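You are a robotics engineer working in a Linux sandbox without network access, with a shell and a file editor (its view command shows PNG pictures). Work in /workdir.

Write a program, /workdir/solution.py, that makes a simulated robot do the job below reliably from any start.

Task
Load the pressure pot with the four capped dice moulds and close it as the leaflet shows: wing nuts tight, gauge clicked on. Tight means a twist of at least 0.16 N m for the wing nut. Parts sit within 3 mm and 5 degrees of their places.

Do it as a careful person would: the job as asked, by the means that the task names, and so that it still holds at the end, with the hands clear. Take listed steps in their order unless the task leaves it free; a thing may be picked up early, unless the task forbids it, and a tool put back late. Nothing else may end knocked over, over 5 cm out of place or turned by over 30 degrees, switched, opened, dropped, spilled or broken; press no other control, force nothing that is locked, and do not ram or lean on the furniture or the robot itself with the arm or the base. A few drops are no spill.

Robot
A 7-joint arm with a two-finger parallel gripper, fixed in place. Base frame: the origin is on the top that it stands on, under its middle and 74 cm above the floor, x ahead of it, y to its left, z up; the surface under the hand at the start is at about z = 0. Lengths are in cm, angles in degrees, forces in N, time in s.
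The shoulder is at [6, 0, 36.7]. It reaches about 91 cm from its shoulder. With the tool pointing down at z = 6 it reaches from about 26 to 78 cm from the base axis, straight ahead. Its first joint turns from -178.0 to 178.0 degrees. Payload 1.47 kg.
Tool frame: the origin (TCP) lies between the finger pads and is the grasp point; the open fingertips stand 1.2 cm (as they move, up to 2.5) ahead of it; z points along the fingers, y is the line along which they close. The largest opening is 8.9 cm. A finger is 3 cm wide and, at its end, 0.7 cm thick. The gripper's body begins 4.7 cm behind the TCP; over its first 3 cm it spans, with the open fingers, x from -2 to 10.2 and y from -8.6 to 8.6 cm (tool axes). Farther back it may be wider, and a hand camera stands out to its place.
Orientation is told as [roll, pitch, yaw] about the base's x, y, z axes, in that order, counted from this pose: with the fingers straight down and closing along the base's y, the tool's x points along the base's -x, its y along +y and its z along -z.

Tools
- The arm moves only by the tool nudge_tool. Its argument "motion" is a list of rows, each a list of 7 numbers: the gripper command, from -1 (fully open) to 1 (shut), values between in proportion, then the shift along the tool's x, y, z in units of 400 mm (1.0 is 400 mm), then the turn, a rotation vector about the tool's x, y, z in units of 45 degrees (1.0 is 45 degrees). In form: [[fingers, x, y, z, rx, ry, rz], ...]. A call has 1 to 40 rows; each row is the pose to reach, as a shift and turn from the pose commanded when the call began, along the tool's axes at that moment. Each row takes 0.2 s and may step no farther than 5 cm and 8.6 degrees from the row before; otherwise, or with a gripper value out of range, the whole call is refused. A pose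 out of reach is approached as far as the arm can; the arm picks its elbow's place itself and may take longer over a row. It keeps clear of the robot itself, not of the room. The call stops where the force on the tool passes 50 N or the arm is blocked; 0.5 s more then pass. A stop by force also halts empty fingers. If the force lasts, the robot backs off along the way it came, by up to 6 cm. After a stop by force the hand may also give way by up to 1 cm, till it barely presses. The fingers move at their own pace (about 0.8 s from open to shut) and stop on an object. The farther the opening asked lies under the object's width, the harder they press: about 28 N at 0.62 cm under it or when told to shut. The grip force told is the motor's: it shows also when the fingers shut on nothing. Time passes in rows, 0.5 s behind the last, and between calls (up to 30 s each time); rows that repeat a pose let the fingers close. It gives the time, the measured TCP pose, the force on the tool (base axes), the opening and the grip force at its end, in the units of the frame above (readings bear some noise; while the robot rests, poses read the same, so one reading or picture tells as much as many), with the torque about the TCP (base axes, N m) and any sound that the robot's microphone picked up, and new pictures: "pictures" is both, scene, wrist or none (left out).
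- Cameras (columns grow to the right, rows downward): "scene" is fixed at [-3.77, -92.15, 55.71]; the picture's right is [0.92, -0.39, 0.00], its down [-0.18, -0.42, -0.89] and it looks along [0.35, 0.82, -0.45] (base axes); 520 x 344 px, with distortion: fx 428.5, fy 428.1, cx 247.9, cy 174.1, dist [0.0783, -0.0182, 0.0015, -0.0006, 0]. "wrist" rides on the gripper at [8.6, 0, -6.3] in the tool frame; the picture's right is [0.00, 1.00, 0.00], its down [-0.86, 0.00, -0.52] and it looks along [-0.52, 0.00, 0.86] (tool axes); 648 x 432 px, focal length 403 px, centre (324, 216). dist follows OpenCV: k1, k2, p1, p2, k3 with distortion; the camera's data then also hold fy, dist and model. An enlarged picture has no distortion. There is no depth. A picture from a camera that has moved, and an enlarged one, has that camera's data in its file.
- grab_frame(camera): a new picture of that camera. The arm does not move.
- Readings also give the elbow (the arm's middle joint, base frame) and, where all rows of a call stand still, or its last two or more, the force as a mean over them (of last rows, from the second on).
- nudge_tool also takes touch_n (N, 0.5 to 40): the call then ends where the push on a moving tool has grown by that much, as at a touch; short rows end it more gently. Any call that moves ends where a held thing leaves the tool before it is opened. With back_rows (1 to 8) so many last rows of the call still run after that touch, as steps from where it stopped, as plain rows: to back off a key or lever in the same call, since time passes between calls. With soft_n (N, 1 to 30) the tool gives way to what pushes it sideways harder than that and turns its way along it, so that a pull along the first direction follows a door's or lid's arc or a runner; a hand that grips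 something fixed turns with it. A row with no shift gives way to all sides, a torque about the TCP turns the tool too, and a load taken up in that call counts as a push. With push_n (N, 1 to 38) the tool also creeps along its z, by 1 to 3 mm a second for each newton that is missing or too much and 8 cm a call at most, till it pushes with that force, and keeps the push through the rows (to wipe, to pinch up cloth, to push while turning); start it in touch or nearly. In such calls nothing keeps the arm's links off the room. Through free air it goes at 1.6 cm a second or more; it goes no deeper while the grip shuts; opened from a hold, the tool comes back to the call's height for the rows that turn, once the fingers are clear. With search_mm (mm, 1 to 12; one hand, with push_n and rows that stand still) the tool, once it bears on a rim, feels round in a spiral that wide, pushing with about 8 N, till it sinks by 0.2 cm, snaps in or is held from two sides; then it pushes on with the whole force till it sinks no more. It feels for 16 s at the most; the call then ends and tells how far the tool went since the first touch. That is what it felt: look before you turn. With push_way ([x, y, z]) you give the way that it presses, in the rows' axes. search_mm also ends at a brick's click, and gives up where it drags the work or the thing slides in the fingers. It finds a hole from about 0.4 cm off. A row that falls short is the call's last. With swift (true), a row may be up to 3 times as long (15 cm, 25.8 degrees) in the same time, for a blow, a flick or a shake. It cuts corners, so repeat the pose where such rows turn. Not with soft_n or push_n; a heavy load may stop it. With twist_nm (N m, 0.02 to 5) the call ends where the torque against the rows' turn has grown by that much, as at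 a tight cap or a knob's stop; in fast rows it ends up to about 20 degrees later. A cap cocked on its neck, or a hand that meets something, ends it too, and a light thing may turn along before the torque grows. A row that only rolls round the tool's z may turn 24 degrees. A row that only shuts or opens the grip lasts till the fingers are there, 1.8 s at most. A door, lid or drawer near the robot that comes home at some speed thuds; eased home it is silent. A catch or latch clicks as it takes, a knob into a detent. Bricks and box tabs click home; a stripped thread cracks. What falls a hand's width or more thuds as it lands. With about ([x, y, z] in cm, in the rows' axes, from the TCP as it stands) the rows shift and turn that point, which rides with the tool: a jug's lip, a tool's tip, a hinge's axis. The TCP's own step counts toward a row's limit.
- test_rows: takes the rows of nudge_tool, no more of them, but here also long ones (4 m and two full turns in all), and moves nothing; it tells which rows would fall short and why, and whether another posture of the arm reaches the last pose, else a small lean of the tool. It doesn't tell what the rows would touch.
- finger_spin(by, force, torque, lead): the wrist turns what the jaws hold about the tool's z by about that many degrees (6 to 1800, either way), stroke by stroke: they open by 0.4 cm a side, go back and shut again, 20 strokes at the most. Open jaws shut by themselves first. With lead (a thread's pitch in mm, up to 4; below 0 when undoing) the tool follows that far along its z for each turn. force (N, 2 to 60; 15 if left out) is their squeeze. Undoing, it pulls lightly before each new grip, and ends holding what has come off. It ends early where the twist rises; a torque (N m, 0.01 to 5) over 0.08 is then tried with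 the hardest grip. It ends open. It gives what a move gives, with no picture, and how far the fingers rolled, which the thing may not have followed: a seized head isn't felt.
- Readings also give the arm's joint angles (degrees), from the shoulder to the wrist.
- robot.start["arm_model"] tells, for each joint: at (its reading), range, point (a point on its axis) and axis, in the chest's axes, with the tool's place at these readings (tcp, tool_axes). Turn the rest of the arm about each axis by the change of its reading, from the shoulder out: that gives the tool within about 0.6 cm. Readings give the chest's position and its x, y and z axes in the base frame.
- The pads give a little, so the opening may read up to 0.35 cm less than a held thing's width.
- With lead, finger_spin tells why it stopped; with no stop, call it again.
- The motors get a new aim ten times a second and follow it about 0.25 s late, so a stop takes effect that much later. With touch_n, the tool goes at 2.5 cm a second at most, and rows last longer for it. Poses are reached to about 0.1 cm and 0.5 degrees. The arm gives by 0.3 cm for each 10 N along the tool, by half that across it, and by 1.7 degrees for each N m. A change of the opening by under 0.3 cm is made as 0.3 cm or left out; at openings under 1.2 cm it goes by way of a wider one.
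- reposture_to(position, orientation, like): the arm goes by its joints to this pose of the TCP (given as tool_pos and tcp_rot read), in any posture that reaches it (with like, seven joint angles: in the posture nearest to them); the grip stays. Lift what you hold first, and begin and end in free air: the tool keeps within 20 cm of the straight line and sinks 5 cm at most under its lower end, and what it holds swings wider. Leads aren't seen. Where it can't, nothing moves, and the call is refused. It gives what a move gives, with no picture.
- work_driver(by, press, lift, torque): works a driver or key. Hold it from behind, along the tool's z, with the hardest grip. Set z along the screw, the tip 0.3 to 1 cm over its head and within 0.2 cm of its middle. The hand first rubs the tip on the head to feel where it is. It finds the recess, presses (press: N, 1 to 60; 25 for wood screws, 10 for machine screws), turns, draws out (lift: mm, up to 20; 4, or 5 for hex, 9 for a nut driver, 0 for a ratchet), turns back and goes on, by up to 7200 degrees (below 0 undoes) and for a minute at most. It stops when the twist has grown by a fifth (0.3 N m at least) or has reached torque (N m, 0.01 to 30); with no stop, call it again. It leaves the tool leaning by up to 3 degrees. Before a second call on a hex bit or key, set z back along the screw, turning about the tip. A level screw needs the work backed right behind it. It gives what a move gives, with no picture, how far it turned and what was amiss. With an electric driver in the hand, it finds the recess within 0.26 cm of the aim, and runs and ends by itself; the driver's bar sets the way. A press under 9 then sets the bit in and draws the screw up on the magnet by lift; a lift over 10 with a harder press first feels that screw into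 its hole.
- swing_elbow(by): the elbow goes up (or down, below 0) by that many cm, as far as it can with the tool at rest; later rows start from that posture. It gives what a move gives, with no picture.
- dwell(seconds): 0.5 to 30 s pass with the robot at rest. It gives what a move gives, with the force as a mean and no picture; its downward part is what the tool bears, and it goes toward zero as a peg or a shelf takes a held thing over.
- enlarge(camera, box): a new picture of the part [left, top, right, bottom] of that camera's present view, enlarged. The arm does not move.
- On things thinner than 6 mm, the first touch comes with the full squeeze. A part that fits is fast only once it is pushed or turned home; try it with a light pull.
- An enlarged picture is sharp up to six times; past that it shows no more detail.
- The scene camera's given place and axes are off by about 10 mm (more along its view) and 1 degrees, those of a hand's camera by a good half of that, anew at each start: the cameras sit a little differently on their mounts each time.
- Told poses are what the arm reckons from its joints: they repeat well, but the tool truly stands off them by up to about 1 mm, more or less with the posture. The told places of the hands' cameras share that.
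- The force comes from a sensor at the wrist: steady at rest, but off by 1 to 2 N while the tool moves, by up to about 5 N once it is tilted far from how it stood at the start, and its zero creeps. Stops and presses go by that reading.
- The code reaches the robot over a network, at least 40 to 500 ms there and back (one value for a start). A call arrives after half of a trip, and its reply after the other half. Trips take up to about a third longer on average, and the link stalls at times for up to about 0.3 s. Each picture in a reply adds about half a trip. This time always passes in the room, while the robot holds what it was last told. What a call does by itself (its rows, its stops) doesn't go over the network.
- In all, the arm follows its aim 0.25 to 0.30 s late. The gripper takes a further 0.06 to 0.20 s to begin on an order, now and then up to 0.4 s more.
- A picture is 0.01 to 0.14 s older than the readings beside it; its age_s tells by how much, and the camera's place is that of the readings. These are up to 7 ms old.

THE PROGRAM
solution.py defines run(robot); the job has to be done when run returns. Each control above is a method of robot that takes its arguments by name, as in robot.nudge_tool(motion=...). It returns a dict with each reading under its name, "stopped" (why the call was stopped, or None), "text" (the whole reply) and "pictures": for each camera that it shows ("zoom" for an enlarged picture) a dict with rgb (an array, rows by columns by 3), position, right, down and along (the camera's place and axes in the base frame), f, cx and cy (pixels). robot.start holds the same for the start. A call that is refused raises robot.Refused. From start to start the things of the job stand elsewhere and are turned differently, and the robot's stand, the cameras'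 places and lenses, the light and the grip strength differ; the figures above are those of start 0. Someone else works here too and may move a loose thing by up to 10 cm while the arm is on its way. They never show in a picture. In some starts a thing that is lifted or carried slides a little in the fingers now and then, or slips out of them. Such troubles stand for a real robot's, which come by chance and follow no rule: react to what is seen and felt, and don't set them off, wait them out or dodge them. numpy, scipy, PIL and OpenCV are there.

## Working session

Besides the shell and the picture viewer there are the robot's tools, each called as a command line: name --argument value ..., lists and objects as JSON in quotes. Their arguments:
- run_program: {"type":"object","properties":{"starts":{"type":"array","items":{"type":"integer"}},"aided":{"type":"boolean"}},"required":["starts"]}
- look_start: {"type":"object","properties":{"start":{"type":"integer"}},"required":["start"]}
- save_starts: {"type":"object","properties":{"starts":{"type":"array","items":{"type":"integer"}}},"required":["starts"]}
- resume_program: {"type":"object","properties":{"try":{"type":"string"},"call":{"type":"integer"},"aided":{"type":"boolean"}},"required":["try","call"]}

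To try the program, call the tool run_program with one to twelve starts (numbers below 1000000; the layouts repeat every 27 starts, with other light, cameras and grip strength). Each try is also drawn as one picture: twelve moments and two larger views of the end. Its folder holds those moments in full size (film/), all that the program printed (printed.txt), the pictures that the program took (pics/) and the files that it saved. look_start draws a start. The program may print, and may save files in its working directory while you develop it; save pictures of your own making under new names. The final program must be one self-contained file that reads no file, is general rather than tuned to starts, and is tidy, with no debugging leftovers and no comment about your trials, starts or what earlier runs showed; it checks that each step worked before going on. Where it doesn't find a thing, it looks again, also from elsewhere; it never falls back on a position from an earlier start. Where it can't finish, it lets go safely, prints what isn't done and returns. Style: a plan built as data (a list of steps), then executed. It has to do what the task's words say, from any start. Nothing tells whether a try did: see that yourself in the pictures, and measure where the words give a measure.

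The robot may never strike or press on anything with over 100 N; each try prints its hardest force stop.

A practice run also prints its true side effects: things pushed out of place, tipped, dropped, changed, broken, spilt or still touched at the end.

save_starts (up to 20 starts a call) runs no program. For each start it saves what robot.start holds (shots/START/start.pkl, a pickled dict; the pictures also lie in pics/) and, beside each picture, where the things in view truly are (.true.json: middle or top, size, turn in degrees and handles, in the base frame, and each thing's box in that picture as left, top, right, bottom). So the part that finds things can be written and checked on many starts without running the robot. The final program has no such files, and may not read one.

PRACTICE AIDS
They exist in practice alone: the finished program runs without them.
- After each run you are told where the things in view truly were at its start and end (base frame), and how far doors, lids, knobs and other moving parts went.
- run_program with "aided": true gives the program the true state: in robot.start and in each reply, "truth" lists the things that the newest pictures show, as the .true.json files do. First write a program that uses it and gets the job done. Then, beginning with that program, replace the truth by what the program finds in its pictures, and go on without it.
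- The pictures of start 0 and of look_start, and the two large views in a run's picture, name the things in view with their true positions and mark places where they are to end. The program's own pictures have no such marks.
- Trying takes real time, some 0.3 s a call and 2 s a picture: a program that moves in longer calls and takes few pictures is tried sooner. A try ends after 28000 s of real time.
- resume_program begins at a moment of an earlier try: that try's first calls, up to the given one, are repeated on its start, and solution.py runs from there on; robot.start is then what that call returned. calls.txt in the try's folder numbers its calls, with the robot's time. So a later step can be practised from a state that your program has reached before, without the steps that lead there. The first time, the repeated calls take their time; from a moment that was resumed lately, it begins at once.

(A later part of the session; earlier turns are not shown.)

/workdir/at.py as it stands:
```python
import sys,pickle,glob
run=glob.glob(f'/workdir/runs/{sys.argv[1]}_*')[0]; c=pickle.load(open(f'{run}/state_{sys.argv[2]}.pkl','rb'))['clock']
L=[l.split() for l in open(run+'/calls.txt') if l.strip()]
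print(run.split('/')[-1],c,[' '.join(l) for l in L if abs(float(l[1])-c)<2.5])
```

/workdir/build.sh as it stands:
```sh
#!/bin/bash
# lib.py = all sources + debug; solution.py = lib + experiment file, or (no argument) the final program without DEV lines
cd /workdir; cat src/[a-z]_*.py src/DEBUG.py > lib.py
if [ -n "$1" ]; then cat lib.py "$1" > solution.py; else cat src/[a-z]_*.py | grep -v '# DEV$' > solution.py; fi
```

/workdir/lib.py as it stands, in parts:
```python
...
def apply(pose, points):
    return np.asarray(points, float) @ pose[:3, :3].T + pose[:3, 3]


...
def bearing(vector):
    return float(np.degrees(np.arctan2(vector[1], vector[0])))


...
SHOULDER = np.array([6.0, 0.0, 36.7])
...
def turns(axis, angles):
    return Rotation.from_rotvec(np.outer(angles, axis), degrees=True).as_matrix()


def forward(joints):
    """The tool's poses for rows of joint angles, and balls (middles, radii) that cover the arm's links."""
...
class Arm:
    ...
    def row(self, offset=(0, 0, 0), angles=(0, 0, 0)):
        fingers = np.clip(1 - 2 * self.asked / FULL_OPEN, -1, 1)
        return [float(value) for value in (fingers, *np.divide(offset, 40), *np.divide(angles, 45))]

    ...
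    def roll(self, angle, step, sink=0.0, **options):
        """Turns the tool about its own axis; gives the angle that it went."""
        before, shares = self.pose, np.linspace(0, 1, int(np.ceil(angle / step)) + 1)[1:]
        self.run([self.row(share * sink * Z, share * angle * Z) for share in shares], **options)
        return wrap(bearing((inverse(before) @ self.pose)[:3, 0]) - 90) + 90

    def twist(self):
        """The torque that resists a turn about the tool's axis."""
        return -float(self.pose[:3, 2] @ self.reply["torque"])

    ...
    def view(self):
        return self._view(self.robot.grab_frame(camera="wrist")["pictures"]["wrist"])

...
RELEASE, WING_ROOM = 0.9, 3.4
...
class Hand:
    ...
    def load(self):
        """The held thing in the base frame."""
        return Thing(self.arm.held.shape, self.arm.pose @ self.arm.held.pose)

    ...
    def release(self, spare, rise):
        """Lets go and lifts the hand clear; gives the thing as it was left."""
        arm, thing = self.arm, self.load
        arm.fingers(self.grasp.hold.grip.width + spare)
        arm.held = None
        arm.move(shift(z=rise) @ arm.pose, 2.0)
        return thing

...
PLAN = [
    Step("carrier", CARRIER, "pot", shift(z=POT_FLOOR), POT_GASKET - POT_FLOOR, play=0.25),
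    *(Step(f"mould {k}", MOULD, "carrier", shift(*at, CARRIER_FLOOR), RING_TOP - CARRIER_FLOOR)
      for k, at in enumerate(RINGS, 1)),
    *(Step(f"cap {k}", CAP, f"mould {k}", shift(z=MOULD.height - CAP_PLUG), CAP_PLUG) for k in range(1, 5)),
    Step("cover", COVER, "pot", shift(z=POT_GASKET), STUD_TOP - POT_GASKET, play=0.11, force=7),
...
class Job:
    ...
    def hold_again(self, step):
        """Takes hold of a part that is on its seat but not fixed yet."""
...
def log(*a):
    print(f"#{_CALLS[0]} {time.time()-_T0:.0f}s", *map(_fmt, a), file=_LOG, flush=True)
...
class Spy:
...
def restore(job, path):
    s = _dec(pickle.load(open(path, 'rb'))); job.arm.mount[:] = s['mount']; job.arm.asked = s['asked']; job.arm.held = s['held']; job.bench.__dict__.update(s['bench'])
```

resume_program --try "016_start0" --call 619 --aided true

```text
start 0: the program crashed; ended at 2172 s after 483 calls; force stops 0; side effects: none; picture: runs/022_start0/film.png
truly, at the start (base frame, cm): mould carrier middle [22.5, 21.0, 4.2], turned -90.0 degrees; dice mould middle [18.5, 39.5, 2.5], turned 90.0 degrees; mould cap middle [37.5, 39.5, 1.9], turned 90.0 degrees; dice mould middle [18.5, 32.1, 2.5], turned 90.0 degrees; mould cap middle [33.7, 46.9, 0.9], turned 66.0 degrees; dice mould middle [26.0, 39.5, 2.5], turned 90.0 degrees; mould cap middle [44.7, 34.1, 1.9], turned -40.0 degrees; dice mould middle [28.2, 33.4, 2.5], turned 135.0 degrees; mould cap middle [41.1, 2.6, 1.9], turned -138.0 degrees; pot cover middle [42.8, -37.9, 3.5], turned 91.0 degrees; wing nut middle [9.1, -14.2, 1.1], turned 66.0 degrees; wing nut middle [24.7, -34.6, 2.1], turned -49.0 degrees; wing nut middle [8.3, -26.2, 1.1], turned 103.0 degrees; wing nut middle [20.4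, -42.9, 2.1], turned -58.0 degrees; pressure gauge middle [33.6, -17.0, 2.9], turned 106.0 degrees; pressure pot middle [26.5, 0.0, 6.0], turned -90.0 degrees
truly, at the end (base frame, cm): pot cover middle [26.5, 0.2, 11.3], turned -90.0 degrees; wing nut middle [32.8, 6.4, 10.5], turned 97.0 degrees; wing nut middle [20.1, 6.4, 10.5], turned -96.0 degrees; wing nut middle [20.1, -6.3, 10.5], turned -151.0 degrees; wing nut middle [32.8, -6.3, 10.5], turned -74.0 degrees; pressure gauge middle [26.5, 0.2, 14.3], turned 15.0 degrees; pressure pot middle [26.5, 0.1, 6.0], turned -90.0 degrees; blue carrying board middle [30.0, 0.0, 0.5], turned -90.0 degrees; pot leaflet middle [59.4, 3.4, 13.3], turned -89.0 degrees
Traceback (most recent call last):
  File "solution.py", line 1872, in run
    job.hold_again(step); z = arm.twist()
    ~~~~~~~~~~~~~~^^^^^^
  File "solution.py", line 1768, in hold_again
    raise Trouble("there is no way to grasp it")
<run_path>.Trouble: there is no way to grasp it
```

```bash
cd /workdir && cat runs/022_start0/log.txt | cut -c1-170 | grep -vE "fits|gripped|hover" | head -150
```

```text
#2 2s ===== wing nut 1
#11 15s inspect wing nut 2 [20.40 -42.87 2.10] tilt 0.00 score 0.55 | err [0.00 0.03 0.00] tilt 0 yawerr -0.28
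#22 30s grip 1.68 19.20 [0.40 -0.60 0.20] [0.01 0.02 0.03]
#30 40s REFUSED reposture_to it found no way there; nothing moved
#30 40s    from [-59.00 24.00 20.00 131.00 64.00 -10.00 100.00] [41.44 -40.13 14.76] to [-75.00 33.00 45.00 126.00 99.00 -32.00 64.00] [37.82 -35.53 13.07]
#35 47s   travel True 4 [-85, 44, 92, 144, 122, -56, 35] [33, -6, 17]
#38 50s in hand [-0.04 0.01 0.04] [-0.07 -0.20 0.16] 0.77 | err [-0.04 0.01 0.00] tilt 0 yawerr 1.10
#39 51s anchor [0.01 -0.01 0.00] 0.71 | err [-0.03 0.11 -0.03] tilt 0 yawerr 0.49
#39 51s base 0.42 | err [-0.06 0.08 -0.05] tilt 0 yawerr 0.43
#43 61s down [0.00 0.00] [-0.06 0.01 -0.01] [0.00 -0.30 0.40] [0.1, 0.17, 0.04] stopped in row 13:
#44 66s stroke 0 179.80 [32.85 -6.34 12.82] [-2.20 -1.40 3.10] 0.01 1.68
#46 78s stroke 1 180.60 [32.69 -6.38 12.80] [-5.20 -3.00 3.70] 0.03 1.60
#48 85s pull True [0.02 0.02 0.00] [-1.80 -2.50 0.10]
#51 101s stroke 2 180.10 [32.85 -6.34 12.83] [-1.40 1.20 -0.10] -0.01 1.60
#53 112s stroke 3 180.50 [32.85 -6.33 12.77] [-2.00 -2.60 0.20] 0.03 1.60
#55 123s stroke 4 180.60 [32.80 -6.34 12.75] [-1.50 -2.80 0.20] 0.01 1.60
#57 134s stroke 5 180.40 [32.83 -6.35 12.67] [-1.70 -2.80 -0.30] -0.00 1.60
#59 145s stroke 6 180.30 [32.83 -6.33 12.66] [-2.10 -2.90 0.60] 0.02 1.60
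#61 157s stroke 7 180.10 [32.88 -6.31 12.58] [-1.90 1.10 -0.30] 0.02 1.60
#63 168s stroke 8 180.20 [32.86 -6.33 12.50] [-1.80 -1.60 0.10] 0.02 1.60
#65 179s stroke 9 180.70 [32.84 -6.33 12.45] [-2.20 -2.50 0.60] 0.02 1.60
#67 192s stroke 10 180.20 [32.86 -6.31 12.40] [-1.90 0.40 0.60] 0.02 1.60
#69 202s stroke 11 180.30 [32.85 -6.33 12.31] [-1.70 0.50 0.10] 0.02 1.60
#71 211s STOPPED nudge_tool stopped in row 6: the torque grew by the amount asked; the commanded pose is now the measured one
#71 211s stroke 12 95.70 [32.90 -6.36 12.28] [0.10 -0.50 0.00] -0.14 1.68
#72 213s   creep 0.01 1.68 97.50
#73 215s   creep -0.05 1.68 95.10
#74 218s   creep -0.02 1.64 92.50
#75 220s   creep -0.03 1.64 89.90
#76 223s STOPPED nudge_tool stopped in row 4: the torque grew by the amount asked; the commanded pose is now the measured one
#77 225s   creep 0.42 1.64 84.40
#86 239s check wing nut 1 [-0.05 -0.06 0.03] [0.20 0.32 14.85] 0.68 | err [-0.01 0.01 0.05] tilt 0 yawerr -0.72
#86 239s STATE wing nut 1 clock 1326.90
#86 239s ===== wing nut 2
#93 248s inspect wing nut 2 [24.67 -34.50 2.10] tilt 0.00 score 0.69 | err [-0.03 0.10 0.00] tilt 0 yawerr -0.12
#105 267s grip 1.68 20.80 [0.60 -0.50 -0.10] [-0.02 0.04 0.04]
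#111 277s REFUSED reposture_to it found no way there; nothing moved
#111 277s    from [-50.00 -13.00 16.00 155.00 -154.00 -34.00 -25.00] [28.14 -5.60 19.81] to [-39.00 -27.00 48.00 164.00 -148.00 -39.00 -6.00] [19.92 6.50 17.22]
#113 279s REFUSED reposture_to it found no way there; nothing moved
#113 279s    from [-44.00 -20.00 31.00 160.00 -151.00 -36.00 -16.00] [25.43 2.27 19.02] to [-39.00 -27.00 48.00 164.00 -148.00 -39.00 -6.00] [19.92 6.50 17.22]
#115 281s REFUSED reposture_to it found no way there; nothing moved
#115 281s    from [-42.00 -23.00 40.00 162.00 -149.00 -38.00 -11.00] [22.91 4.93 18.16] to [-39.00 -27.00 48.00 164.00 -148.00 -39.00 -6.00] [19.92 6.50 17.22]
#115 281s   travel False 2 [-42, -23, 40, 162, -149, -38, -11] [23, 5, 18]
#124 297s   travel True 2 [122, 44, -121, 168, -130, -51, -31] [20, 6, 17]
#127 300s in hand [-0.04 -0.02 0.05] [-0.11 -0.17 -0.09] 0.78 | err [-0.13 0.01 -0.02] tilt 1 yawerr -0.60
#128 301s anchor [0.13 -0.12 -0.00] 0.59 | err [0.10 -0.11 -0.03] tilt 0 yawerr 0.15
#128 301s base 0.44 | err [0.03 0.06 -0.05] tilt 0 yawerr 0.17
#132 308s down [0.00 0.00] [0.01 -0.02 0.58] [0.50 -1.20 0.70] [0.1, 0.08, 0.01] stopped in row 7: 
#136 314s down [0.00 0.15] [0.01 0.14 0.71] [0.50 -0.80 0.10] [0.11, 0.1, 0.01] stopped in row 7: 
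#140 321s down [-0.10 -0.05] [-0.06 -0.07 -0.01] [1.70 -0.60 0.70] [0.03, 0.06, 0.01] stopped in row 13:
#141 329s stroke 0 180.30 [20.04 6.39 12.87] [1.80 -3.00 1.70] 0.03 1.60
#143 340s stroke 1 180.00 [20.32 6.32 12.78] [5.50 -3.50 4.10] 0.05 1.60
#145 346s pull True [-0.01 0.00 0.01] [0.30 -0.40 0.00]
#148 360s stroke 2 180.50 [19.93 6.42 12.87] [-9.60 1.50 0.50] 0.04 1.60
#150 372s stroke 3 180.20 [19.97 6.44 12.84] [-7.40 1.40 0.30] 0.03 1.60
#152 385s stroke 4 180.50 [19.97 6.43 12.76] [-7.80 3.50 0.50] 0.05 1.60
#154 398s stroke 5 180.30 [20.04 6.39 12.69] [-5.90 2.40 -0.10] 0.03 1.60
#156 409s stroke 6 180.50 [20.04 6.42 12.62] [-3.20 1.00 -0.80] 0.04 1.60
#158 421s stroke 7 180.20 [20.07 6.39 12.62] [-3.80 1.70 -0.10] 0.04 1.60
#160 432s stroke 8 180.50 [20.03 6.38 12.48] [-4.00 1.60 -0.10] 0.04 1.60
#162 444s stroke 9 180.30 [20.06 6.38 12.50] [-3.60 1.60 0.40] -0.00 1.60
#164 457s stroke 10 180.20 [20.05 6.37 12.40] [-3.30 1.30 -0.80] 0.04 1.60
#166 469s stroke 11 180.30 [20.08 6.39 12.32] [-3.90 2.10 -0.10] 0.04 1.60
#168 479s STOPPED nudge_tool stopped in row 5: the torque grew by the amount asked; the commanded pose is now the measured one
#168 479s stroke 12 89.20 [20.08 6.31 12.33] [-1.00 -0.40 -0.90] -0.08 1.60
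#169 482s   creep 0.17 1.60 74.10
#170 485s   creep 0.01 1.60 71.50
#171 488s   creep 0.05 1.60 69.00
#172 491s   creep 0.16 1.60 66.80
#173 495s   creep 0.14 1.60 64.30
#174 498s   creep 0.35 1.60 61.90
#183 510s REFUSED reposture_to it found no way there; nothing moved
#183 510s    from [-22.00 7.00 -14.00 144.00 -145.00 -91.00 125.00] [23.01 5.22 35.82] to [-68.00 -57.00 53.00 164.00 -133.00 -67.00 156.00] [21.60 4.76 22.38]
#185 512s REFUSED reposture_to it found no way there; nothing moved
#185 512s    from [-44.00 -25.00 19.00 154.00 -139.00 -78.00 141.00] [22.20 10.52 33.99] to [-68.00 -57.00 53.00 164.00 -133.00 -67.00 156.00] [21.60 4.76 22.38]
#186 512s REFUSED reposture_to it found no way there; nothing moved
#186 512s    from [-44.00 -25.00 19.00 154.00 -139.00 -78.00 141.00] [22.20 10.52 33.99] to [-56.00 -41.00 36.00 159.00 -136.00 -73.00 148.00] [22.27 9.73 28.75]
#187 513s REFUSED reposture_to it found no way there; nothing moved
#187 513s    from [-44.00 -25.00 19.00 154.00 -139.00 -78.00 141.00] [22.20 10.52 33.99] to [-50.00 -33.00 28.00 156.00 -138.00 -76.00 144.00] [22.22 10.57 31.67]
#188 513s REFUSED reposture_to it found no way there; nothing moved
#188 513s    from [-44.00 -25.00 19.00 154.00 -139.00 -78.00 141.00] [22.20 10.52 33.99] to [-48.00 -29.00 24.00 155.00 -138.00 -77.00 143.00] [22.19 10.62 32.93]
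#188 513s   travel False 3 [-44, -25, 19, 154, -139, -78, 141] [22, 11, 34]
#195 521s check wing nut 2 [0.10 0.08 0.08] [0.57 -0.27 -6.59] 0.71 | err [0.01 0.02 0.10] tilt 0 yawerr -0.42
#195 521s STATE wing nut 2 clock 1565.60
#195 521s ===== wing nut 3
#206 535s inspect wing nut 2 [9.12 -14.12 1.10] tilt 0.00 score 0.71 | err [0.02 0.08 0.00] tilt 0 yawerr 0.51
#206 543s REGRASP 0.38 130.00 0.00
#218 562s grip 0.40 26.00 [0.60 -0.70 0.20] [0.04 0.00 0.02]
#225 572s   travel True 3 [4, 47, -49, 128, -1, 57, 134] [20, -31, 9]
#228 574s in hand [0.02 0.01 -0.04] [0.12 -0.03 -0.07] 0.90 | err [-0.02 0.00 0.01] tilt 0 yawerr -0.90
#239 589s inspect wing nut 2 [16.52 -31.48 2.10] tilt 0.00 score 0.69 | err [0.02 0.02 0.00] tilt 0 yawerr 0.16
#252 605s grip 1.68 19.60 [1.00 -0.70 -0.40] [0.00 0.01 -0.00]
#257 612s REFUSED reposture_to it found no way there; nothing moved
#257 612s    from [-24.00 13.00 -46.00 140.00 -120.00 -20.00 -106.00] [29.10 -32.06 15.80] to [-7.00 -6.00 -51.00 150.00 -102.00 -8.00 -98.00] [37.34 -27.46 22.34]
#263 620s   travel True 2 [74, -44, -68, 162, -55, 53, -142] [33, 7, 17]
#266 623s in hand [-0.06 0.03 0.06] [-0.04 -0.21 0.03] 0.84 | err [-0.06 -0.03 -0.01] tilt 0 yawerr 0.00
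#267 624s anchor [-0.14 0.03 -0.00] 0.79 | err [-0.03 -0.08 -0.03] tilt 0 yawerr 0.13
#267 624s base 0.30 | err [-0.13 0.12 -0.05] tilt 0 yawerr 0.24
#270 630s down [0.00 0.00] [0.08 -0.02 0.68] [0.60 -1.20 0.70] [0.07, 0.12, 0.03] stopped in row 6: 
#274 636s down [-0.10 0.05] [-0.12 0.10 0.75] [0.90 -0.80 0.00] [0.12, 0.14, 0.01] stopped in row 6: 
#278 644s down [-0.10 -0.15] [-0.02 -0.20 0.03] [1.80 -1.50 0.60] [0.16, 0.13, 0.03] stopped in row 14:
#279 651s stroke 0 179.90 [32.83 6.40 12.89] [0.60 1.60 2.10] -0.00 1.68
#281 662s stroke 1 180.30 [32.91 6.48 12.75] [1.40 -1.00 4.10] 0.01 1.68
#283 668s pull True [-0.05 0.01 0.01] [4.40 1.30 -0.10]
#286 679s stroke 2 180.40 [32.79 6.44 12.89] [1.00 1.80 -0.60] 0.03 1.68
#288 689s stroke 3 180.10 [32.76 6.44 12.73] [-1.10 0.80 -0.50] 0.00 1.60
#290 701s stroke 4 180.00 [32.84 6.43 12.75] [2.40 3.20 -0.70] 0.01 1.60
#292 712s stroke 5 180.20 [32.87 6.47 12.72] [1.10 1.90 -0.80] 0.03 1.60
#294 723s stroke 6 180.50 [32.83 6.44 12.63] [2.50 1.60 -0.80] 0.02 1.60
#296 735s stroke 7 180.40 [32.84 6.45 12.62] [1.80 2.50 -0.60] 0.03 1.60
#298 745s stroke 8 179.90 [32.81 6.44 12.49] [1.60 2.50 -0.40] -0.01 1.60
#300 756s stroke 9 180.50 [32.83 6.43 12.41] [0.80 1.80 -0.80] 0.02 1.60
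#302 767s stroke 10 180.30 [32.85 6.44 12.38] [2.10 2.20 -0.50] 0.03 1.60
#304 779s stroke 11 180.40 [32.84 6.45 12.35] [1.90 2.20 -0.40] -0.01 1.60
#306 788s STOPPED nudge_tool stopped in row 6: the torque grew by the amount asked; the commanded pose is now the measured one
#306 788s stroke 12 97.60 [32.78 6.45 12.26] [-0.50 0.20 -0.80] -0.10 1.68
#307 791s   creep -0.05 1.68 95.20
#308 793s   creep 0.02 1.68 92.60
#309 796s   creep 0.03 1.68 90.40
#310 798s   creep 0.01 1.68 87.80
#311 802s STOPPED nudge_tool stopped in row 8: the torque grew by the amount asked; the commanded pose is now the measured one
#312 805s   creep 0.49 1.64 75.40
#317 812s   travel False None [51, -54, -65, 162, -30, 52, -70] [33, 4, 22]
#324 820s check wing nut 3 [0.15 -0.02 -0.02] [0.45 -1.48 6.80] 0.67 | err [-0.02 0.09 -0.00] tilt 0 yawerr -0.96
#324 820s STATE wing nut 3 clock 1846.70
#324 820s ===== wing nut 4
#332 834s inspect wing nut 2 [8.33 -26.11 1.10] tilt 0.00 score 0.58 | err [0.03 0.09 0.00] tilt 0 yawerr -0.28
#342 849s grip 1.68 20.00 [0.80 -1.30 0.00] [-0.01 -0.06 0.09]
#351 861s REFUSED reposture_to it found no way there; nothing moved
#351 861s    from [-66.00 -3.00 14.00 132.00 -137.00 -36.00 23.00] [40.06 -20.76 28.78] to [-87.00 -26.00 47.00 164.00 -149.00 -39.00 -9.00] [19.93 -6.38 17.37]
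#353 863s REFUSED reposture_to it found no way there; nothing moved
#353 863s    from [-75.00 -15.00 29.00 148.00 -144.00 -37.00 8.00] [32.14 -12.04 23.44] to [-87.00 -26.00 47.00 164.00 -149.00 -39.00 -9.00] [19.93 -6.38 17.37]
#355 865s REFUSED reposture_to it found no way there; nothing moved
#355 865s    from [-80.00 -20.00 37.00 156.00 -147.00 -38.00 0.00] [26.59 -8.85 20.26] to [-87.00 -26.00 47.00 164.00 -149.00 -39.00 -9.00] [19.93 -6.38 17.37]
#357 867s REFUSED reposture_to it found no way there; nothing moved
#357 867s    from [-86.00 -24.00 43.00 160.00 -146.00 -39.00 -7.00] [23.44 -7.59 18.78] to [-87.00 -26.00 47.00 164.00 -149.00 -39.00 -9.00] [19.93 -6.38 17.37]
#357 867s   travel False 3 [-86, -24, 43, 160, -146, -39, -7] [23, -8, 19]
#364 881s   travel True 2 [62, 63, -115, 171, -119, -67, -50] [20, -6, 17]
#367 883s in hand [0.05 0.01 0.04] [-0.04 0.03 -0.06] 0.83 | err [0.00 -0.08 0.01] tilt 0 yawerr -0.90
#368 885s anchor [0.10 0.04 -0.00] 0.58 | err [0.06 -0.04 -0.03] tilt 0 yawerr 0.02
#368 885s base 0.44 | err [0.02 0.23 -0.05] tilt 0 yawerr 0.23
#372 895s down [0.00 0.00] [0.12 -0.12 0.00] [3.50 -2.30 0.20] [0.13, 0.15, 0.0] stopped in row 13:
#373 903s stroke 0 179.70 [20.24 -6.47 13.09] [1.00 -4.00 1.90] 0.04 1.60
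#375 918s stroke 1 180.00 [20.24 -6.50 13.00] [-0.50 -5.40 5.30] 0.04 1.60
#377 926s pull True [-0.05 0.07 -0.02] [-0.40 -4.10 0.00]
#380 939s stroke 2 180.40 [20.04 -6.25 13.10] [-4.70 4.40 1.10] 0.05 1.60
#382 950s stroke 3 180.30 [20.06 -6.26 13.02] [-4.60 4.20 0.20] 0.05 1.60
#384 962s stroke 4 180.40 [20.06 -6.26 12.98] [-5.30 2.60 0.20] 0.04 1.60
#386 973s stroke 5 180.10 [20.06 -6.27 12.96] [-3.10 2.70 -0.20] -0.00 1.60
#388 984s stroke 6 180.10 [20.06 -6.27 12.79] [-2.60 2.30 -0.30] 0.02 1.60
```

```bash
cd /workdir && cat runs/022_start0/log.txt | cut -c1-170 | grep -vE "fits|gripped|hover|stroke|REFUSED" | tail -36; grep -h "from \[" runs/022_start0/log.txt | wc -l
```

```text
#353 863s    from [-75.00 -15.00 29.00 148.00 -144.00 -37.00 8.00] [32.14 -12.04 23.44] to [-87.00 -26.00 47.00 164.00 -149.00 -39.00 -9.00] [19.93 -6.38 17.37]
#355 865s    from [-80.00 -20.00 37.00 156.00 -147.00 -38.00 0.00] [26.59 -8.85 20.26] to [-87.00 -26.00 47.00 164.00 -149.00 -39.00 -9.00] [19.93 -6.38 17.37]
#357 867s    from [-86.00 -24.00 43.00 160.00 -146.00 -39.00 -7.00] [23.44 -7.59 18.78] to [-87.00 -26.00 47.00 164.00 -149.00 -39.00 -9.00] [19.93 -6.38 17.37]
#357 867s   travel False 3 [-86, -24, 43, 160, -146, -39, -7] [23, -8, 19]
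#364 881s   travel True 2 [62, 63, -115, 171, -119, -67, -50] [20, -6, 17]
#367 883s in hand [0.05 0.01 0.04] [-0.04 0.03 -0.06] 0.83 | err [0.00 -0.08 0.01] tilt 0 yawerr -0.90
#368 885s anchor [0.10 0.04 -0.00] 0.58 | err [0.06 -0.04 -0.03] tilt 0 yawerr 0.02
#368 885s base 0.44 | err [0.02 0.23 -0.05] tilt 0 yawerr 0.23
#372 895s down [0.00 0.00] [0.12 -0.12 0.00] [3.50 -2.30 0.20] [0.13, 0.15, 0.0] stopped in row 13:
#377 926s pull True [-0.05 0.07 -0.02] [-0.40 -4.10 0.00]
#400 1060s STOPPED nudge_tool stopped in row 6: the torque grew by the amount asked; the commanded pose is now the measured one
#401 1063s   creep 0.08 1.68 21.50
#402 1065s   creep 0.05 1.68 18.70
#403 1068s   creep 0.02 1.64 16.50
#404 1070s   creep 0.01 1.64 14.00
#405 1073s STOPPED nudge_tool stopped in row 4: the torque grew by the amount asked; the commanded pose is now the measured one
#406 1076s   creep 0.54 1.60 8.00
#416 1091s check wing nut 4 [0.01 0.01 0.09] [-0.50 0.05 -60.74] 0.75 | err [-0.00 0.02 0.11] tilt 0 yawerr 0.49
#416 1091s STATE wing nut 4 clock 2062.60
#416 1091s ===== gauge
#423 1101s inspect gauge 2 [33.62 -16.97 2.90] tilt 0.00 score 0.60 | err [0.02 0.03 0.00] tilt 0 yawerr 0.00
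#436 1118s grip 4.36 27.40 [0.50 -0.70 0.10] [-0.01 -0.04 0.03]
#445 1132s   travel True 3 [-84, -39, 62, 154, -138, -56, 34] [27, 0, 22]
#448 1135s in hand [0.02 -0.05 0.02] [-0.05 0.05 -0.00] 0.74 | err [-0.00 -0.05 -0.03] tilt 0 yawerr 0.00
#449 1136s anchor [-0.10 0.09 -0.00] 0.68 | err [-0.04 0.05 -0.03] tilt 0 yawerr 0.17
#453 1148s down [0.00 0.00] [0.01 -0.11 0.01] [0.60 -1.00 1.30] [0.12, 0.13, 0.02] stopped in row 19:
#454 1154s SOUND heard: snap
#454 1154s click [-4.30 -2.90 21.80] [0.00 0.00 -0.46] snap None
#457 1163s pull True [0.00 0.00 0.00] [1.20 -1.10 0.00]
#461 1169s    from [-84.00 -38.00 62.00 154.00 -138.00 -55.00 34.00] [26.46 0.26 21.48] to [-91.00 -28.00 39.00 156.00 -138.00 -66.00 39.00] [25.90 -2.06 27.24]
#463 1171s    from [-86.00 -33.00 50.00 155.00 -138.00 -60.00 37.00] [26.24 -0.73 24.37] to [-91.00 -28.00 39.00 156.00 -138.00 -66.00 39.00] [25.90 -2.06 27.24]
#465 1172s    from [-86.00 -30.00 43.00 155.00 -139.00 -62.00 39.00] [26.16 -1.33 25.74] to [-91.00 -28.00 39.00 156.00 -138.00 -66.00 39.00] [25.90 -2.06 27.24]
#465 1172s   travel False 1 [-86, -30, 43, 155, -139, -62, 39] [26, -1, 26]
#475 1183s check gauge [0.03 -0.06 0.05] [-0.52 -0.15 0.01] 0.78 | err [-0.08 0.03 0.07] tilt 0 yawerr 0.00
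#475 1183s STATE gauge clock 2157.50
#483 1192s check wing nut 1 [0.11 -0.15 0.08] [-0.24 -0.09 15.59] 0.70 | err [-0.02 0.08 0.10] tilt 0 yawerr -0.04
17
```

View /workdir/runs/022_start0/film.png

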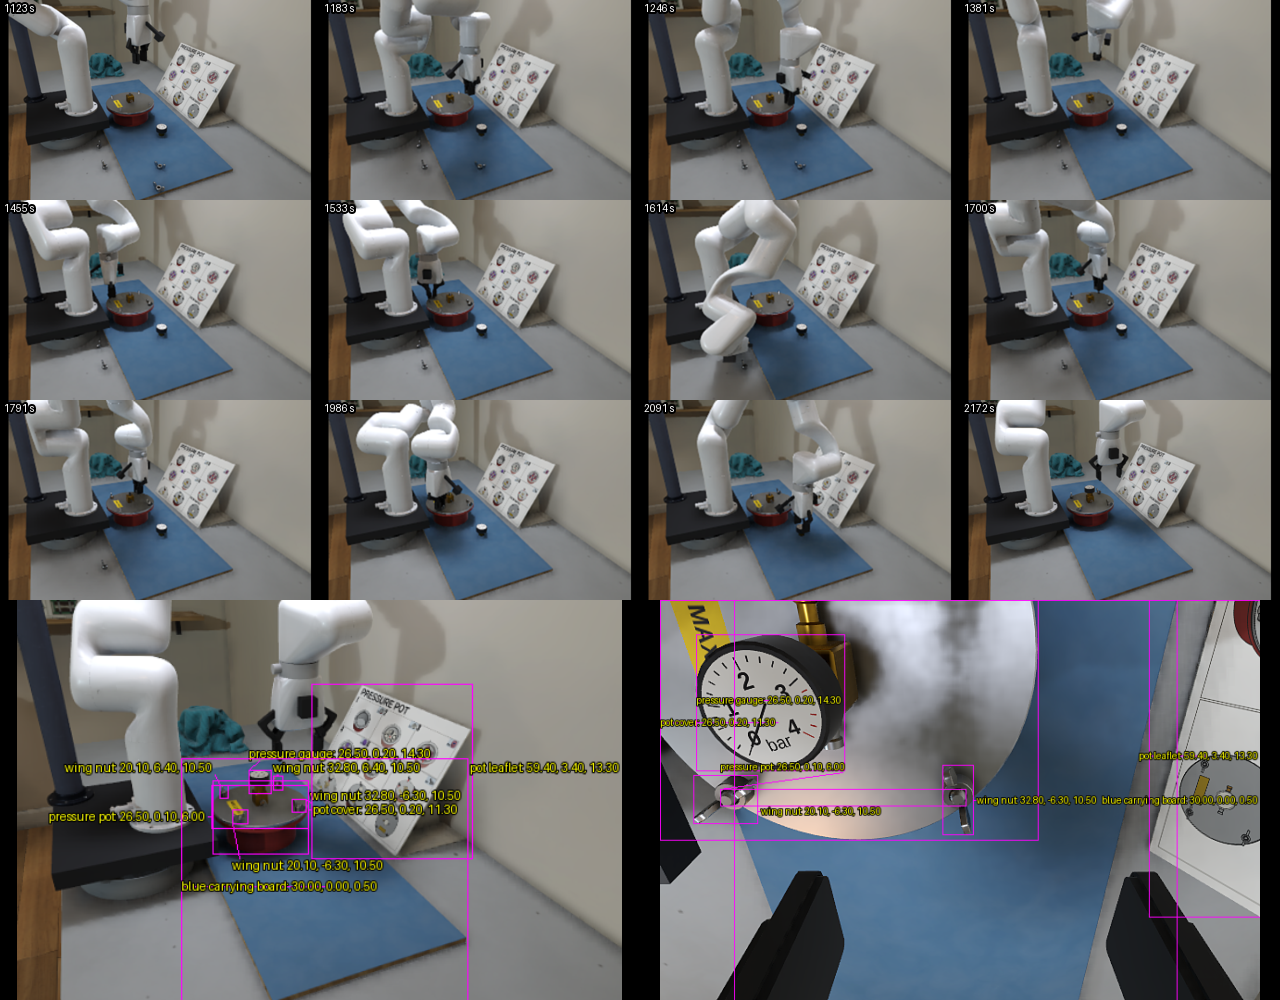

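```bash
cd /workdir && ls runs/004_start0/pics runs/005_start0/pics | grep png | tr '\n' ' '; cat mont.py; python - <<'EOF'
import json,glob
d=json.load(open(glob.glob('/workdir/shots/0/pics/*scene*.true.json')[0]))
for t in (d if isinstance(d,list) else d.get('things',d)):
    if 'gauge' in str(t) or 'place' in str(t): print(t)
EOF
```

```text
000_scene.png 000_wrist.png 002_scene.png 002_wrist.png 003_zoom.png 004_zoom.png 005_zoom.png 006_zoom.png 007_zoom.png 008_zoom.png 009_zoom.png 010_zoom.png 012_zoom.png 000_scene.png 000_wrist.png 028_wrist.png 029_zoom.png 031_zoom.png 032_zoom.png 033_zoom.png 034_zoom.png 035_zoom.png 036_zoom.png 037_zoom.png 038_zoom.png import sys,glob
from PIL import Image
# usage: mont.py cols scale [r] files...
cols=int(sys.argv[1]); sc=float(sys.argv[2]); f=sys.argv[3:]
flip=f[0]=='r'
if flip: f=f[1:]
im=[Image.open(x).convert('RGB') for x in f]
w,h=int(max(i.size[0] for i in im)*sc),int(max(i.size[1] for i in im)*sc)
M=Image.new('RGB',(w*cols,h*((len(im)+cols-1)//cols)))
for i,x in enumerate(im): M.paste(x.resize((int(x.size[0]*sc),int(x.size[1]*sc)),Image.LANCZOS),(w*(i%cols),h*(i//cols)))
if flip: M=M.rotate(180)
M.save('/workdir/pics/m.png')
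{'name': 'pressure gauge', 'centre': [33.6, -17.0, 2.9], 'size': [4.4, 4.4, 3.8], 'yaw': 106.0, 'tilt': 0, 'foot_top_z': [1.0, 4.8], 'box': [254, 213, 273, 234]}
```

```bash
cd /workdir && python mont.py 3 0.6 runs/004_start0/pics/0{03,04,05,06,07,08,09,10,12}_zoom.png
```

```text
(no output)
```

View /workdir/pics/m.png

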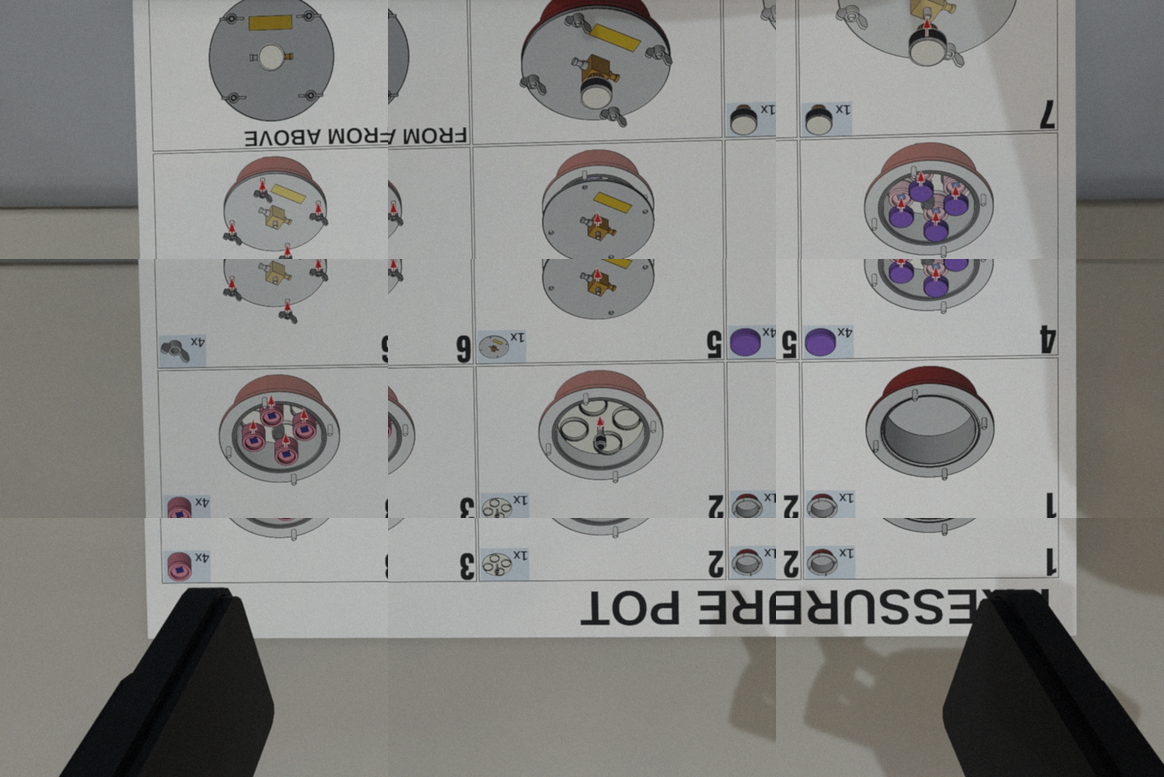

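```bash
cd /workdir && python at.py 022 "wing nut 1" && cat > x2.py <<'EOF'

def run(robot):
    job = Job(Spy(robot)); arm, hand, bench = job.arm, job.hand, job.bench
    restore(job, '/workdir/runs/022_start0/state_wing nut 1.pkl')
    step = PLAN[10]
    job.hold_again(step); z = arm.twist()
    def note(tag):
        arm.view(); t = min([t for t in _TRUTH if t['name'] == 'wing nut'], key=lambda t: np.linalg.norm(np.array(t['centre']) - arm.pose[:3, 3]))
        log(tag, 'twist', arm.twist() - z, 'hand', bearing(arm.pose[:3, 0]), 'nut', t['yaw'], arm.opening, arm.force)
    def back(a): arm.run([arm.row(angles=-a / 2 * Z), arm.row(angles=-a * Z)])
    note('start')
    for k in range(16): back(3 if k < 10 else 8); note('back')
    for k in range(60):
        arm.roll(3, 1.5); note('on')
        if arm.twist() - z > 2.5: break
    hand.release(WING_ROOM, 5)
EOF
./build.sh x2.py
```

```text
022_start0 1326.9 ['702 1325.5 s reposture_to', '703 1326.9 s dwell', '704 1327.4 s enlarge']
```

resume_program --try "022_start0" --call 704 --aided true

```text
start 0: the program ran to its end; ended at 1537 s after 185 calls; force stops 0; side effects: none; picture: runs/023_start0/film.png
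truly, at the start (base frame, cm): mould carrier middle [22.5, 21.0, 4.2], turned -90.0 degrees; dice mould middle [18.5, 39.5, 2.5], turned 90.0 degrees; mould cap middle [37.5, 39.5, 1.9], turned 90.0 degrees; dice mould middle [18.5, 32.1, 2.5], turned 90.0 degrees; mould cap middle [33.7, 46.9, 0.9], turned 66.0 degrees; dice mould middle [26.0, 39.5, 2.5], turned 90.0 degrees; mould cap middle [44.7, 34.1, 1.9], turned -40.0 degrees; dice mould middle [28.2, 33.4, 2.5], turned 135.0 degrees; mould cap middle [41.1, 2.6, 1.9], turned -138.0 degrees; pot cover middle [42.8, -37.9, 3.5], turned 91.0 degrees; wing nut middle [9.1, -14.2, 1.1], turned 66.0 degrees; wing nut middle [24.7, -34.6, 2.1], turned -49.0 degrees; wing nut middle [8.3, -26.2, 1.1], turned 103.0 degrees; wing nut middle [20.4, -42.9, 2.1], turned -58.0 degrees; pressure gauge middle [33.6, -17.0, 2.9], turned 106.0 degrees; pressure pot middle [26.5, 0.0, 6.0], turned -90.0 degrees
truly, at the end (base frame, cm): pot cover middle [26.4, 0.2, 11.3], turned -91.0 degrees; wing nut middle [9.1, -14.2, 1.1], turned 66.0 degrees; wing nut middle [24.7, -34.6, 2.1], turned -49.0 degrees; wing nut middle [8.3, -26.2, 1.1], turned 103.0 degrees; wing nut middle [32.6, -6.5, 10.5], turned 176.0 degrees; pressure gauge middle [33.6, -17.0, 2.9], turned 106.0 degrees; pressure pot middle [26.4, 0.1, 6.0], turned -91.0 degrees; blue carrying board middle [30.0, 0.1, 0.5], turned -90.0 degrees; pot leaflet middle [59.4, 3.4, 13.3], turned -89.0 degrees
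```

```bash
cd /workdir && cat runs/023_start0/log.txt | cut -c1-120 | cut -d' ' -f3- | head -100
```

```text
REFUSED reposture_to it found no way there; nothing moved
   from [-60.00 -39.00 46.00 161.00 34.00 53.00 17.00] [33.40 -8.41 22.38] to [-55.00 -57.00 54.00 167.00 45.00 
REFUSED reposture_to it found no way there; nothing moved
   from [-58.00 -48.00 50.00 164.00 39.00 53.00 18.00] [32.97 -7.15 22.51] to [-55.00 -57.00 54.00 167.00 45.00 
REFUSED reposture_to it found no way there; nothing moved
   from [-58.00 -48.00 50.00 164.00 39.00 53.00 18.00] [32.97 -7.15 22.51] to [-57.00 -53.00 52.00 166.00 42.00 
  travel False 1 [-58, -48, 50, 164, 39, 53, 18] [33, -7, 23]
  travel False None [-58, -48, 50, 164, 39, 53, 18] [33, -7, 23]
check wing nut 1 [-0.05 -0.10 0.08] [-0.00 1.14 131.82] 0.64 | err [-0.03 0.00 0.10] tilt 0 yawerr -0.73
hover [0.01 -0.07 0.00] 0.80 | err [-0.03 -0.06 0.10] tilt 0 yawerr 0.12
grip 1.68 21.50 [0.10 0.40 -0.10] [0.01 0.03 -0.01]
gripped [-0.16 -0.04 0.12] [-0.08 0.98 -0.07] 0.74 | err [-0.02 -0.05 0.09] tilt 0 yawerr -0.40
start twist 0.00 hand -137.40 nut -137.00 1.68 [0.10 0.40 -0.10]
back twist -0.14 hand -134.80 nut -137.00 1.68 [0.50 -0.30 0.50]
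back twist -0.13 hand -131.50 nut -137.00 1.68 [0.80 -0.50 0.10]
back twist -0.11 hand -128.60 nut -137.00 1.68 [0.60 -0.50 0.10]
back twist -0.10 hand -125.60 nut -137.00 1.68 [0.60 -0.90 0.10]
back twist -0.07 hand -122.50 nut -137.00 1.64 [0.60 -0.70 0.90]
back twist -0.04 hand -119.40 nut -137.00 1.60 [0.40 -0.40 0.10]
back twist -0.17 hand -116.70 nut -137.00 1.60 [0.80 -0.50 0.00]
back twist -0.41 hand -114.10 nut -136.00 1.64 [0.10 -0.30 0.60]
back twist -0.37 hand -110.90 nut -133.00 1.64 [0.00 -0.40 0.90]
back twist -0.21 hand -108.10 nut -130.00 1.60 [0.80 0.20 0.20]
back twist -0.19 hand -99.70 nut -121.00 1.60 [0.30 -1.40 0.70]
back twist -0.14 hand -91.50 nut -113.00 1.60 [-0.20 -0.20 0.30]
back twist -0.12 hand -83.50 nut -105.00 1.60 [0.30 0.00 0.00]
back twist -0.09 hand -75.40 nut -97.00 1.60 [0.40 -0.90 0.10]
back twist -0.07 hand -67.70 nut -89.00 1.60 [0.70 -0.70 0.20]
back twist -0.05 hand -59.70 nut -81.00 1.60 [0.70 -0.70 0.40]
on twist -0.09 hand -62.60 nut -84.00 1.60 [1.10 -0.90 0.00]
on twist -0.05 hand -65.30 nut -86.00 1.60 [0.50 -0.80 0.30]
on twist -0.09 hand -68.20 nut -89.00 1.60 [0.70 -0.40 0.00]
on twist -0.12 hand -71.40 nut -92.00 1.60 [0.90 -0.70 0.50]
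on twist -0.07 hand -74.20 nut -95.00 1.60 [0.30 -0.80 0.20]
on twist -0.05 hand -77.40 nut -98.00 1.60 [0.70 -0.30 0.10]
on twist -0.07 hand -80.20 nut -101.00 1.60 [1.10 -0.60 -0.10]
on twist -0.04 hand -83.50 nut -104.00 1.60 [0.90 -0.90 0.40]
on twist -0.05 hand -86.50 nut -107.00 1.60 [0.50 -0.60 0.20]
on twist -0.03 hand -89.50 nut -110.00 1.60 [0.50 -0.50 0.20]
on twist -0.01 hand -92.50 nut -113.00 1.60 [0.50 -0.30 -0.10]
on twist -0.02 hand -95.40 nut -116.00 1.60 [0.40 -0.50 0.20]
on twist -0.01 hand -98.10 nut -119.00 1.60 [0.70 -0.70 0.10]
on twist 0.04 hand -101.10 nut -122.00 1.60 [1.00 -0.60 0.00]
on twist 0.06 hand -104.10 nut -124.00 1.60 [0.80 -0.40 1.00]
on twist 0.13 hand -107.20 nut -126.00 1.60 [0.40 -0.40 0.90]
on twist 0.09 hand -110.00 nut -126.00 1.64 [0.90 -0.40 0.00]
on twist 0.09 hand -113.00 nut -126.00 1.64 [1.10 -0.40 0.20]
on twist 0.06 hand -116.40 nut -127.00 1.68 [0.50 -0.80 -0.20]
on twist 0.02 hand -119.10 nut -127.00 1.68 [1.00 -0.60 0.30]
on twist 0.04 hand -122.10 nut -127.00 1.68 [1.40 2.10 -0.20]
on twist 0.04 hand -125.10 nut -127.00 1.68 [0.80 -0.80 0.20]
on twist -0.05 hand -128.30 nut -127.00 1.68 [0.80 -0.70 -0.10]
on twist -0.04 hand -131.20 nut -127.00 1.68 [0.70 -0.70 0.50]
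on twist -0.03 hand -134.30 nut -127.00 1.68 [0.60 -0.50 0.50]
on twist -0.05 hand -137.30 nut -127.00 1.68 [0.40 -0.50 0.10]
on twist -0.10 hand -140.50 nut -127.00 1.64 [1.50 -0.20 -0.10]
on twist -0.08 hand -143.30 nut -127.00 1.64 [0.10 -0.10 0.10]
on twist -0.09 hand -146.40 nut -127.00 1.60 [-0.10 -0.60 0.40]
on twist 0.17 hand -149.20 nut -128.00 1.60 [0.60 -1.10 0.00]
on twist 0.19 hand -151.80 nut -130.00 1.60 [0.30 -1.30 -0.10]
on twist 0.28 hand -154.80 nut -133.00 1.60 [1.20 -0.70 0.20]
on twist 0.24 hand -158.00 nut -136.00 1.64 [0.70 -1.00 0.80]
on twist 0.37 hand -160.60 nut -138.00 1.64 [1.30 -0.30 0.00]
on twist 0.32 hand -163.50 nut -141.00 1.64 [0.40 -1.30 -0.10]
on twist 0.43 hand -166.60 nut -144.00 1.68 [0.20 -0.40 0.40]
on twist 0.44 hand -169.40 nut -147.00 1.68 [0.50 -2.30 0.80]
on twist 0.54 hand -172.20 nut -149.00 1.68 [0.10 -1.90 0.60]
on twist 0.59 hand -175.10 nut -152.00 1.68 [0.20 -2.20 0.60]
on twist 0.69 hand -177.90 nut -154.00 1.72 [1.60 -0.60 -0.20]
on twist 0.73 hand 179.00 nut -157.00 1.72 [0.30 -1.60 0.90]
on twist 0.74 hand 176.30 nut -159.00 1.76 [-0.30 -2.80 2.60]
on twist 0.85 hand 173.10 nut -162.00 1.80 [1.30 -1.40 -0.20]
on twist 0.92 hand 170.20 nut -164.00 1.84 [-0.10 -1.80 1.80]
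on twist 0.97 hand 167.50 nut -166.00 1.88 [1.00 -2.30 -0.10]
on twist 1.01 hand 164.50 nut -169.00 1.92 [-1.40 -2.60 4.70]
on twist 1.02 hand 161.80 nut -171.00 1.96 [2.10 -2.40 0.10]
on twist 1.17 hand 158.60 nut -173.00 2.00 [-0.20 -3.20 2.90]
on twist 1.20 hand 155.80 nut -175.00 2.08 [1.40 -4.40 0.10]
on twist 1.30 hand 152.80 nut -177.00 2.16 [0.70 -2.20 0.00]
on twist 1.23 hand 150.00 nut -179.00 2.24 [1.60 -4.80 -0.20]
on twist 0.89 hand 146.10 nut -180.00 2.36 [-0.30 -6.40 -0.20]
on twist 0.88 hand 143.00 nut 180.00 2.44 [1.10 -6.90 -0.20]
on twist 0.87 hand 140.20 nut 179.00 2.52 [2.30 -8.90 -0.30]
on twist 0.89 hand 137.00 nut 179.00 2.60 [3.80 -8.00 -0.20]
on twist 0.82 hand 133.90 nut 178.00 2.72 [4.00 -11.00 0.30]
on twist 0.88 hand 130.80 nut 177.00 2.80 [5.80 -11.80 0.00]
on twist 0.89 hand 128.00 nut 177.00 2.88 [5.00 -12.80 -0.20]
on twist 0.85 hand 124.90 nut 176.00 2.92 [6.50 -15.00 0.20]
on twist 0.87 hand 121.90 nut 176.00 3.00 [4.80 -16.00 -0.20]
```

```bash
cd /workdir && cat > t17.py <<'EOF'
from lib import *
ref=[[-68,-57,53,164,-133,-67,156],[-48,-29,24,155,-138,-77,143],[-91,-28,39,156,-138,-66,39],[-39,-27,48,164,-148,-39,-6],[-87,-26,47,164,-149,-39,-9],[-57,-53,52,166,42,53,18]]
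ok=[[-44,-25,19,154,-139,-78,141],[-42,-23,40,162,-149,-38,-11],[-86,-24,43,160,-146,-39,-7],[-84,-39,62,154,-138,-56,34],[-86,-30,43,155,-139,-62,39],[122,44,-121,168,-130,-51,-31],[62,63,-115,171,-119,-67,-50],[-58,-48,50,164,39,53,18],[51,-54,-65,162,-30,52,-70]]
HB=np.array([(9.3,0,-7.8),(0,0,-10),(-4.3,0,-10),(0,6.5,-6),(0,-6.5,-6)])
for tag,Q in (('ref',ref),('ok',ok)):
  for q in Q:
    q=np.array([q],float); P,b,r=forward(q); ax=turns(Z,q[:,0])[0][:,1]
    pts=np.vstack([b[0],apply(P[0],HB)])
    print(tag,q[0].astype(int), 'y+',np.linalg.norm(pts-(SHOULDER+6*ax),axis=1)[3:].round(0), 'y-',np.linalg.norm(pts-(SHOULDER-3*ax),axis=1)[3:].min().round(0),'pole',np.linalg.norm(pts[:3,:2]-(-11,13),axis=1).round(0), b[0,0].round())
EOF
python t17.py
```

```text
ref [ -68  -57   53  164 -133  -67  156] y+ [17. 18. 14. 10. 19. 11.  9. 11. 18.] y- 17.0 pole [16. 24. 28.] [ 1. 23. 55.]
ref [ -48  -29   24  155 -138  -77  143] y+ [23. 25. 22. 16. 21. 13.  9. 11. 16.] y- 17.0 pole [13. 25. 32.] [ 1.  9. 65.]
ref [ -91  -28   39  156 -138  -66   39] y+ [22. 23. 19. 14. 17. 13. 13. 20.  8.] y- 16.0 pole [21. 31. 35.] [ 9. 10. 64.]
ref [ -39  -27   48  164 -148  -39   -6] y+ [17. 18. 12. 11. 12. 14. 17. 20. 17.] y- 18.0 pole [12. 24. 29.] [ 1.  9. 64.]
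ref [ -87  -26   47  164 -149  -39   -9] y+ [17. 18. 12. 11. 12. 14. 17. 19. 17.] y- 17.0 pole [21. 31. 35.] [ 9. 10. 65.]
ref [-57 -53  52 166  42  53  18] y+ [16. 17. 23. 22. 31. 23. 20. 22. 29.] y- 22.0 pole [11. 21. 26.] [-2. 20. 57.]
ok [ -44  -25   19  154 -139  -78  141] y+ [24. 26. 23. 17. 22. 13. 10. 12. 16.] y- 17.0 pole [14. 27. 33.] [ 2.  7. 65.]
ok [ -42  -23   40  162 -149  -38  -11] y+ [19. 20. 13. 12. 12. 15. 19. 20. 18.] y- 18.0 pole [15. 27. 32.] [ 3.  8. 65.]
ok [ -86  -24   43  160 -146  -39   -7] y+ [19. 21. 14. 13. 13. 16. 19. 21. 17.] y- 19.0 pole [20. 31. 35.] [ 9.  9. 65.]
ok [ -84  -39   62  154 -138  -56   34] y+ [21. 22. 17. 15. 18. 15. 16. 23. 12.] y- 19.0 pole [20. 31. 35.] [ 9. 17. 61.]
ok [ -86  -30   43  155 -139  -62   39] y+ [22. 23. 19. 15. 17. 14. 14. 21.  9.] y- 17.0 pole [20. 30. 35.] [ 9. 12. 64.]
ok [ 122   44 -121  168 -130  -51  -31] y+ [24. 25. 22. 22. 19. 23. 27. 29. 22.] y- 13.0 pole [12. 23. 28.] [ 0. 18. 60.]
ok [  62   63 -115  171 -119  -67  -50] y+ [23. 24. 22. 21. 19. 23. 27. 29. 23.] y- 13.0 pole [34. 36. 36.] [22. 20. 52.]
ok [-58 -48  50 164  39  53  18] y+ [17. 18. 24. 23. 32. 24. 21. 22. 29.] y- 23.0 pole [12. 22. 27.] [-1. 19. 59.]
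ok [ 51 -54 -65 162 -30  52 -70] y+ [27. 29. 35. 33. 33. 33. 34. 40. 27.] y- 19.0 pole [34. 38. 38.] [ -4. -20.  56.]
```

```bash
cd /workdir && ls runs/022_start0/pics/*.png | tail -12 | tr '\n' ' '; python mont.py 4 0.45 $(ls runs/022_start0/pics/*.png | tail -12)
```

```text
runs/022_start0/pics/878_zoom.png runs/022_start0/pics/884_zoom.png runs/022_start0/pics/889_zoom.png runs/022_start0/pics/897_zoom.png runs/022_start0/pics/903_zoom.png runs/022_start0/pics/912_zoom.png runs/022_start0/pics/920_zoom.png runs/022_start0/pics/923_zoom.png runs/022_start0/pics/931_zoom.png runs/022_start0/pics/937_zoom.png runs/022_start0/pics/950_zoom.png runs/022_start0/pics/951_wrist.png 
```

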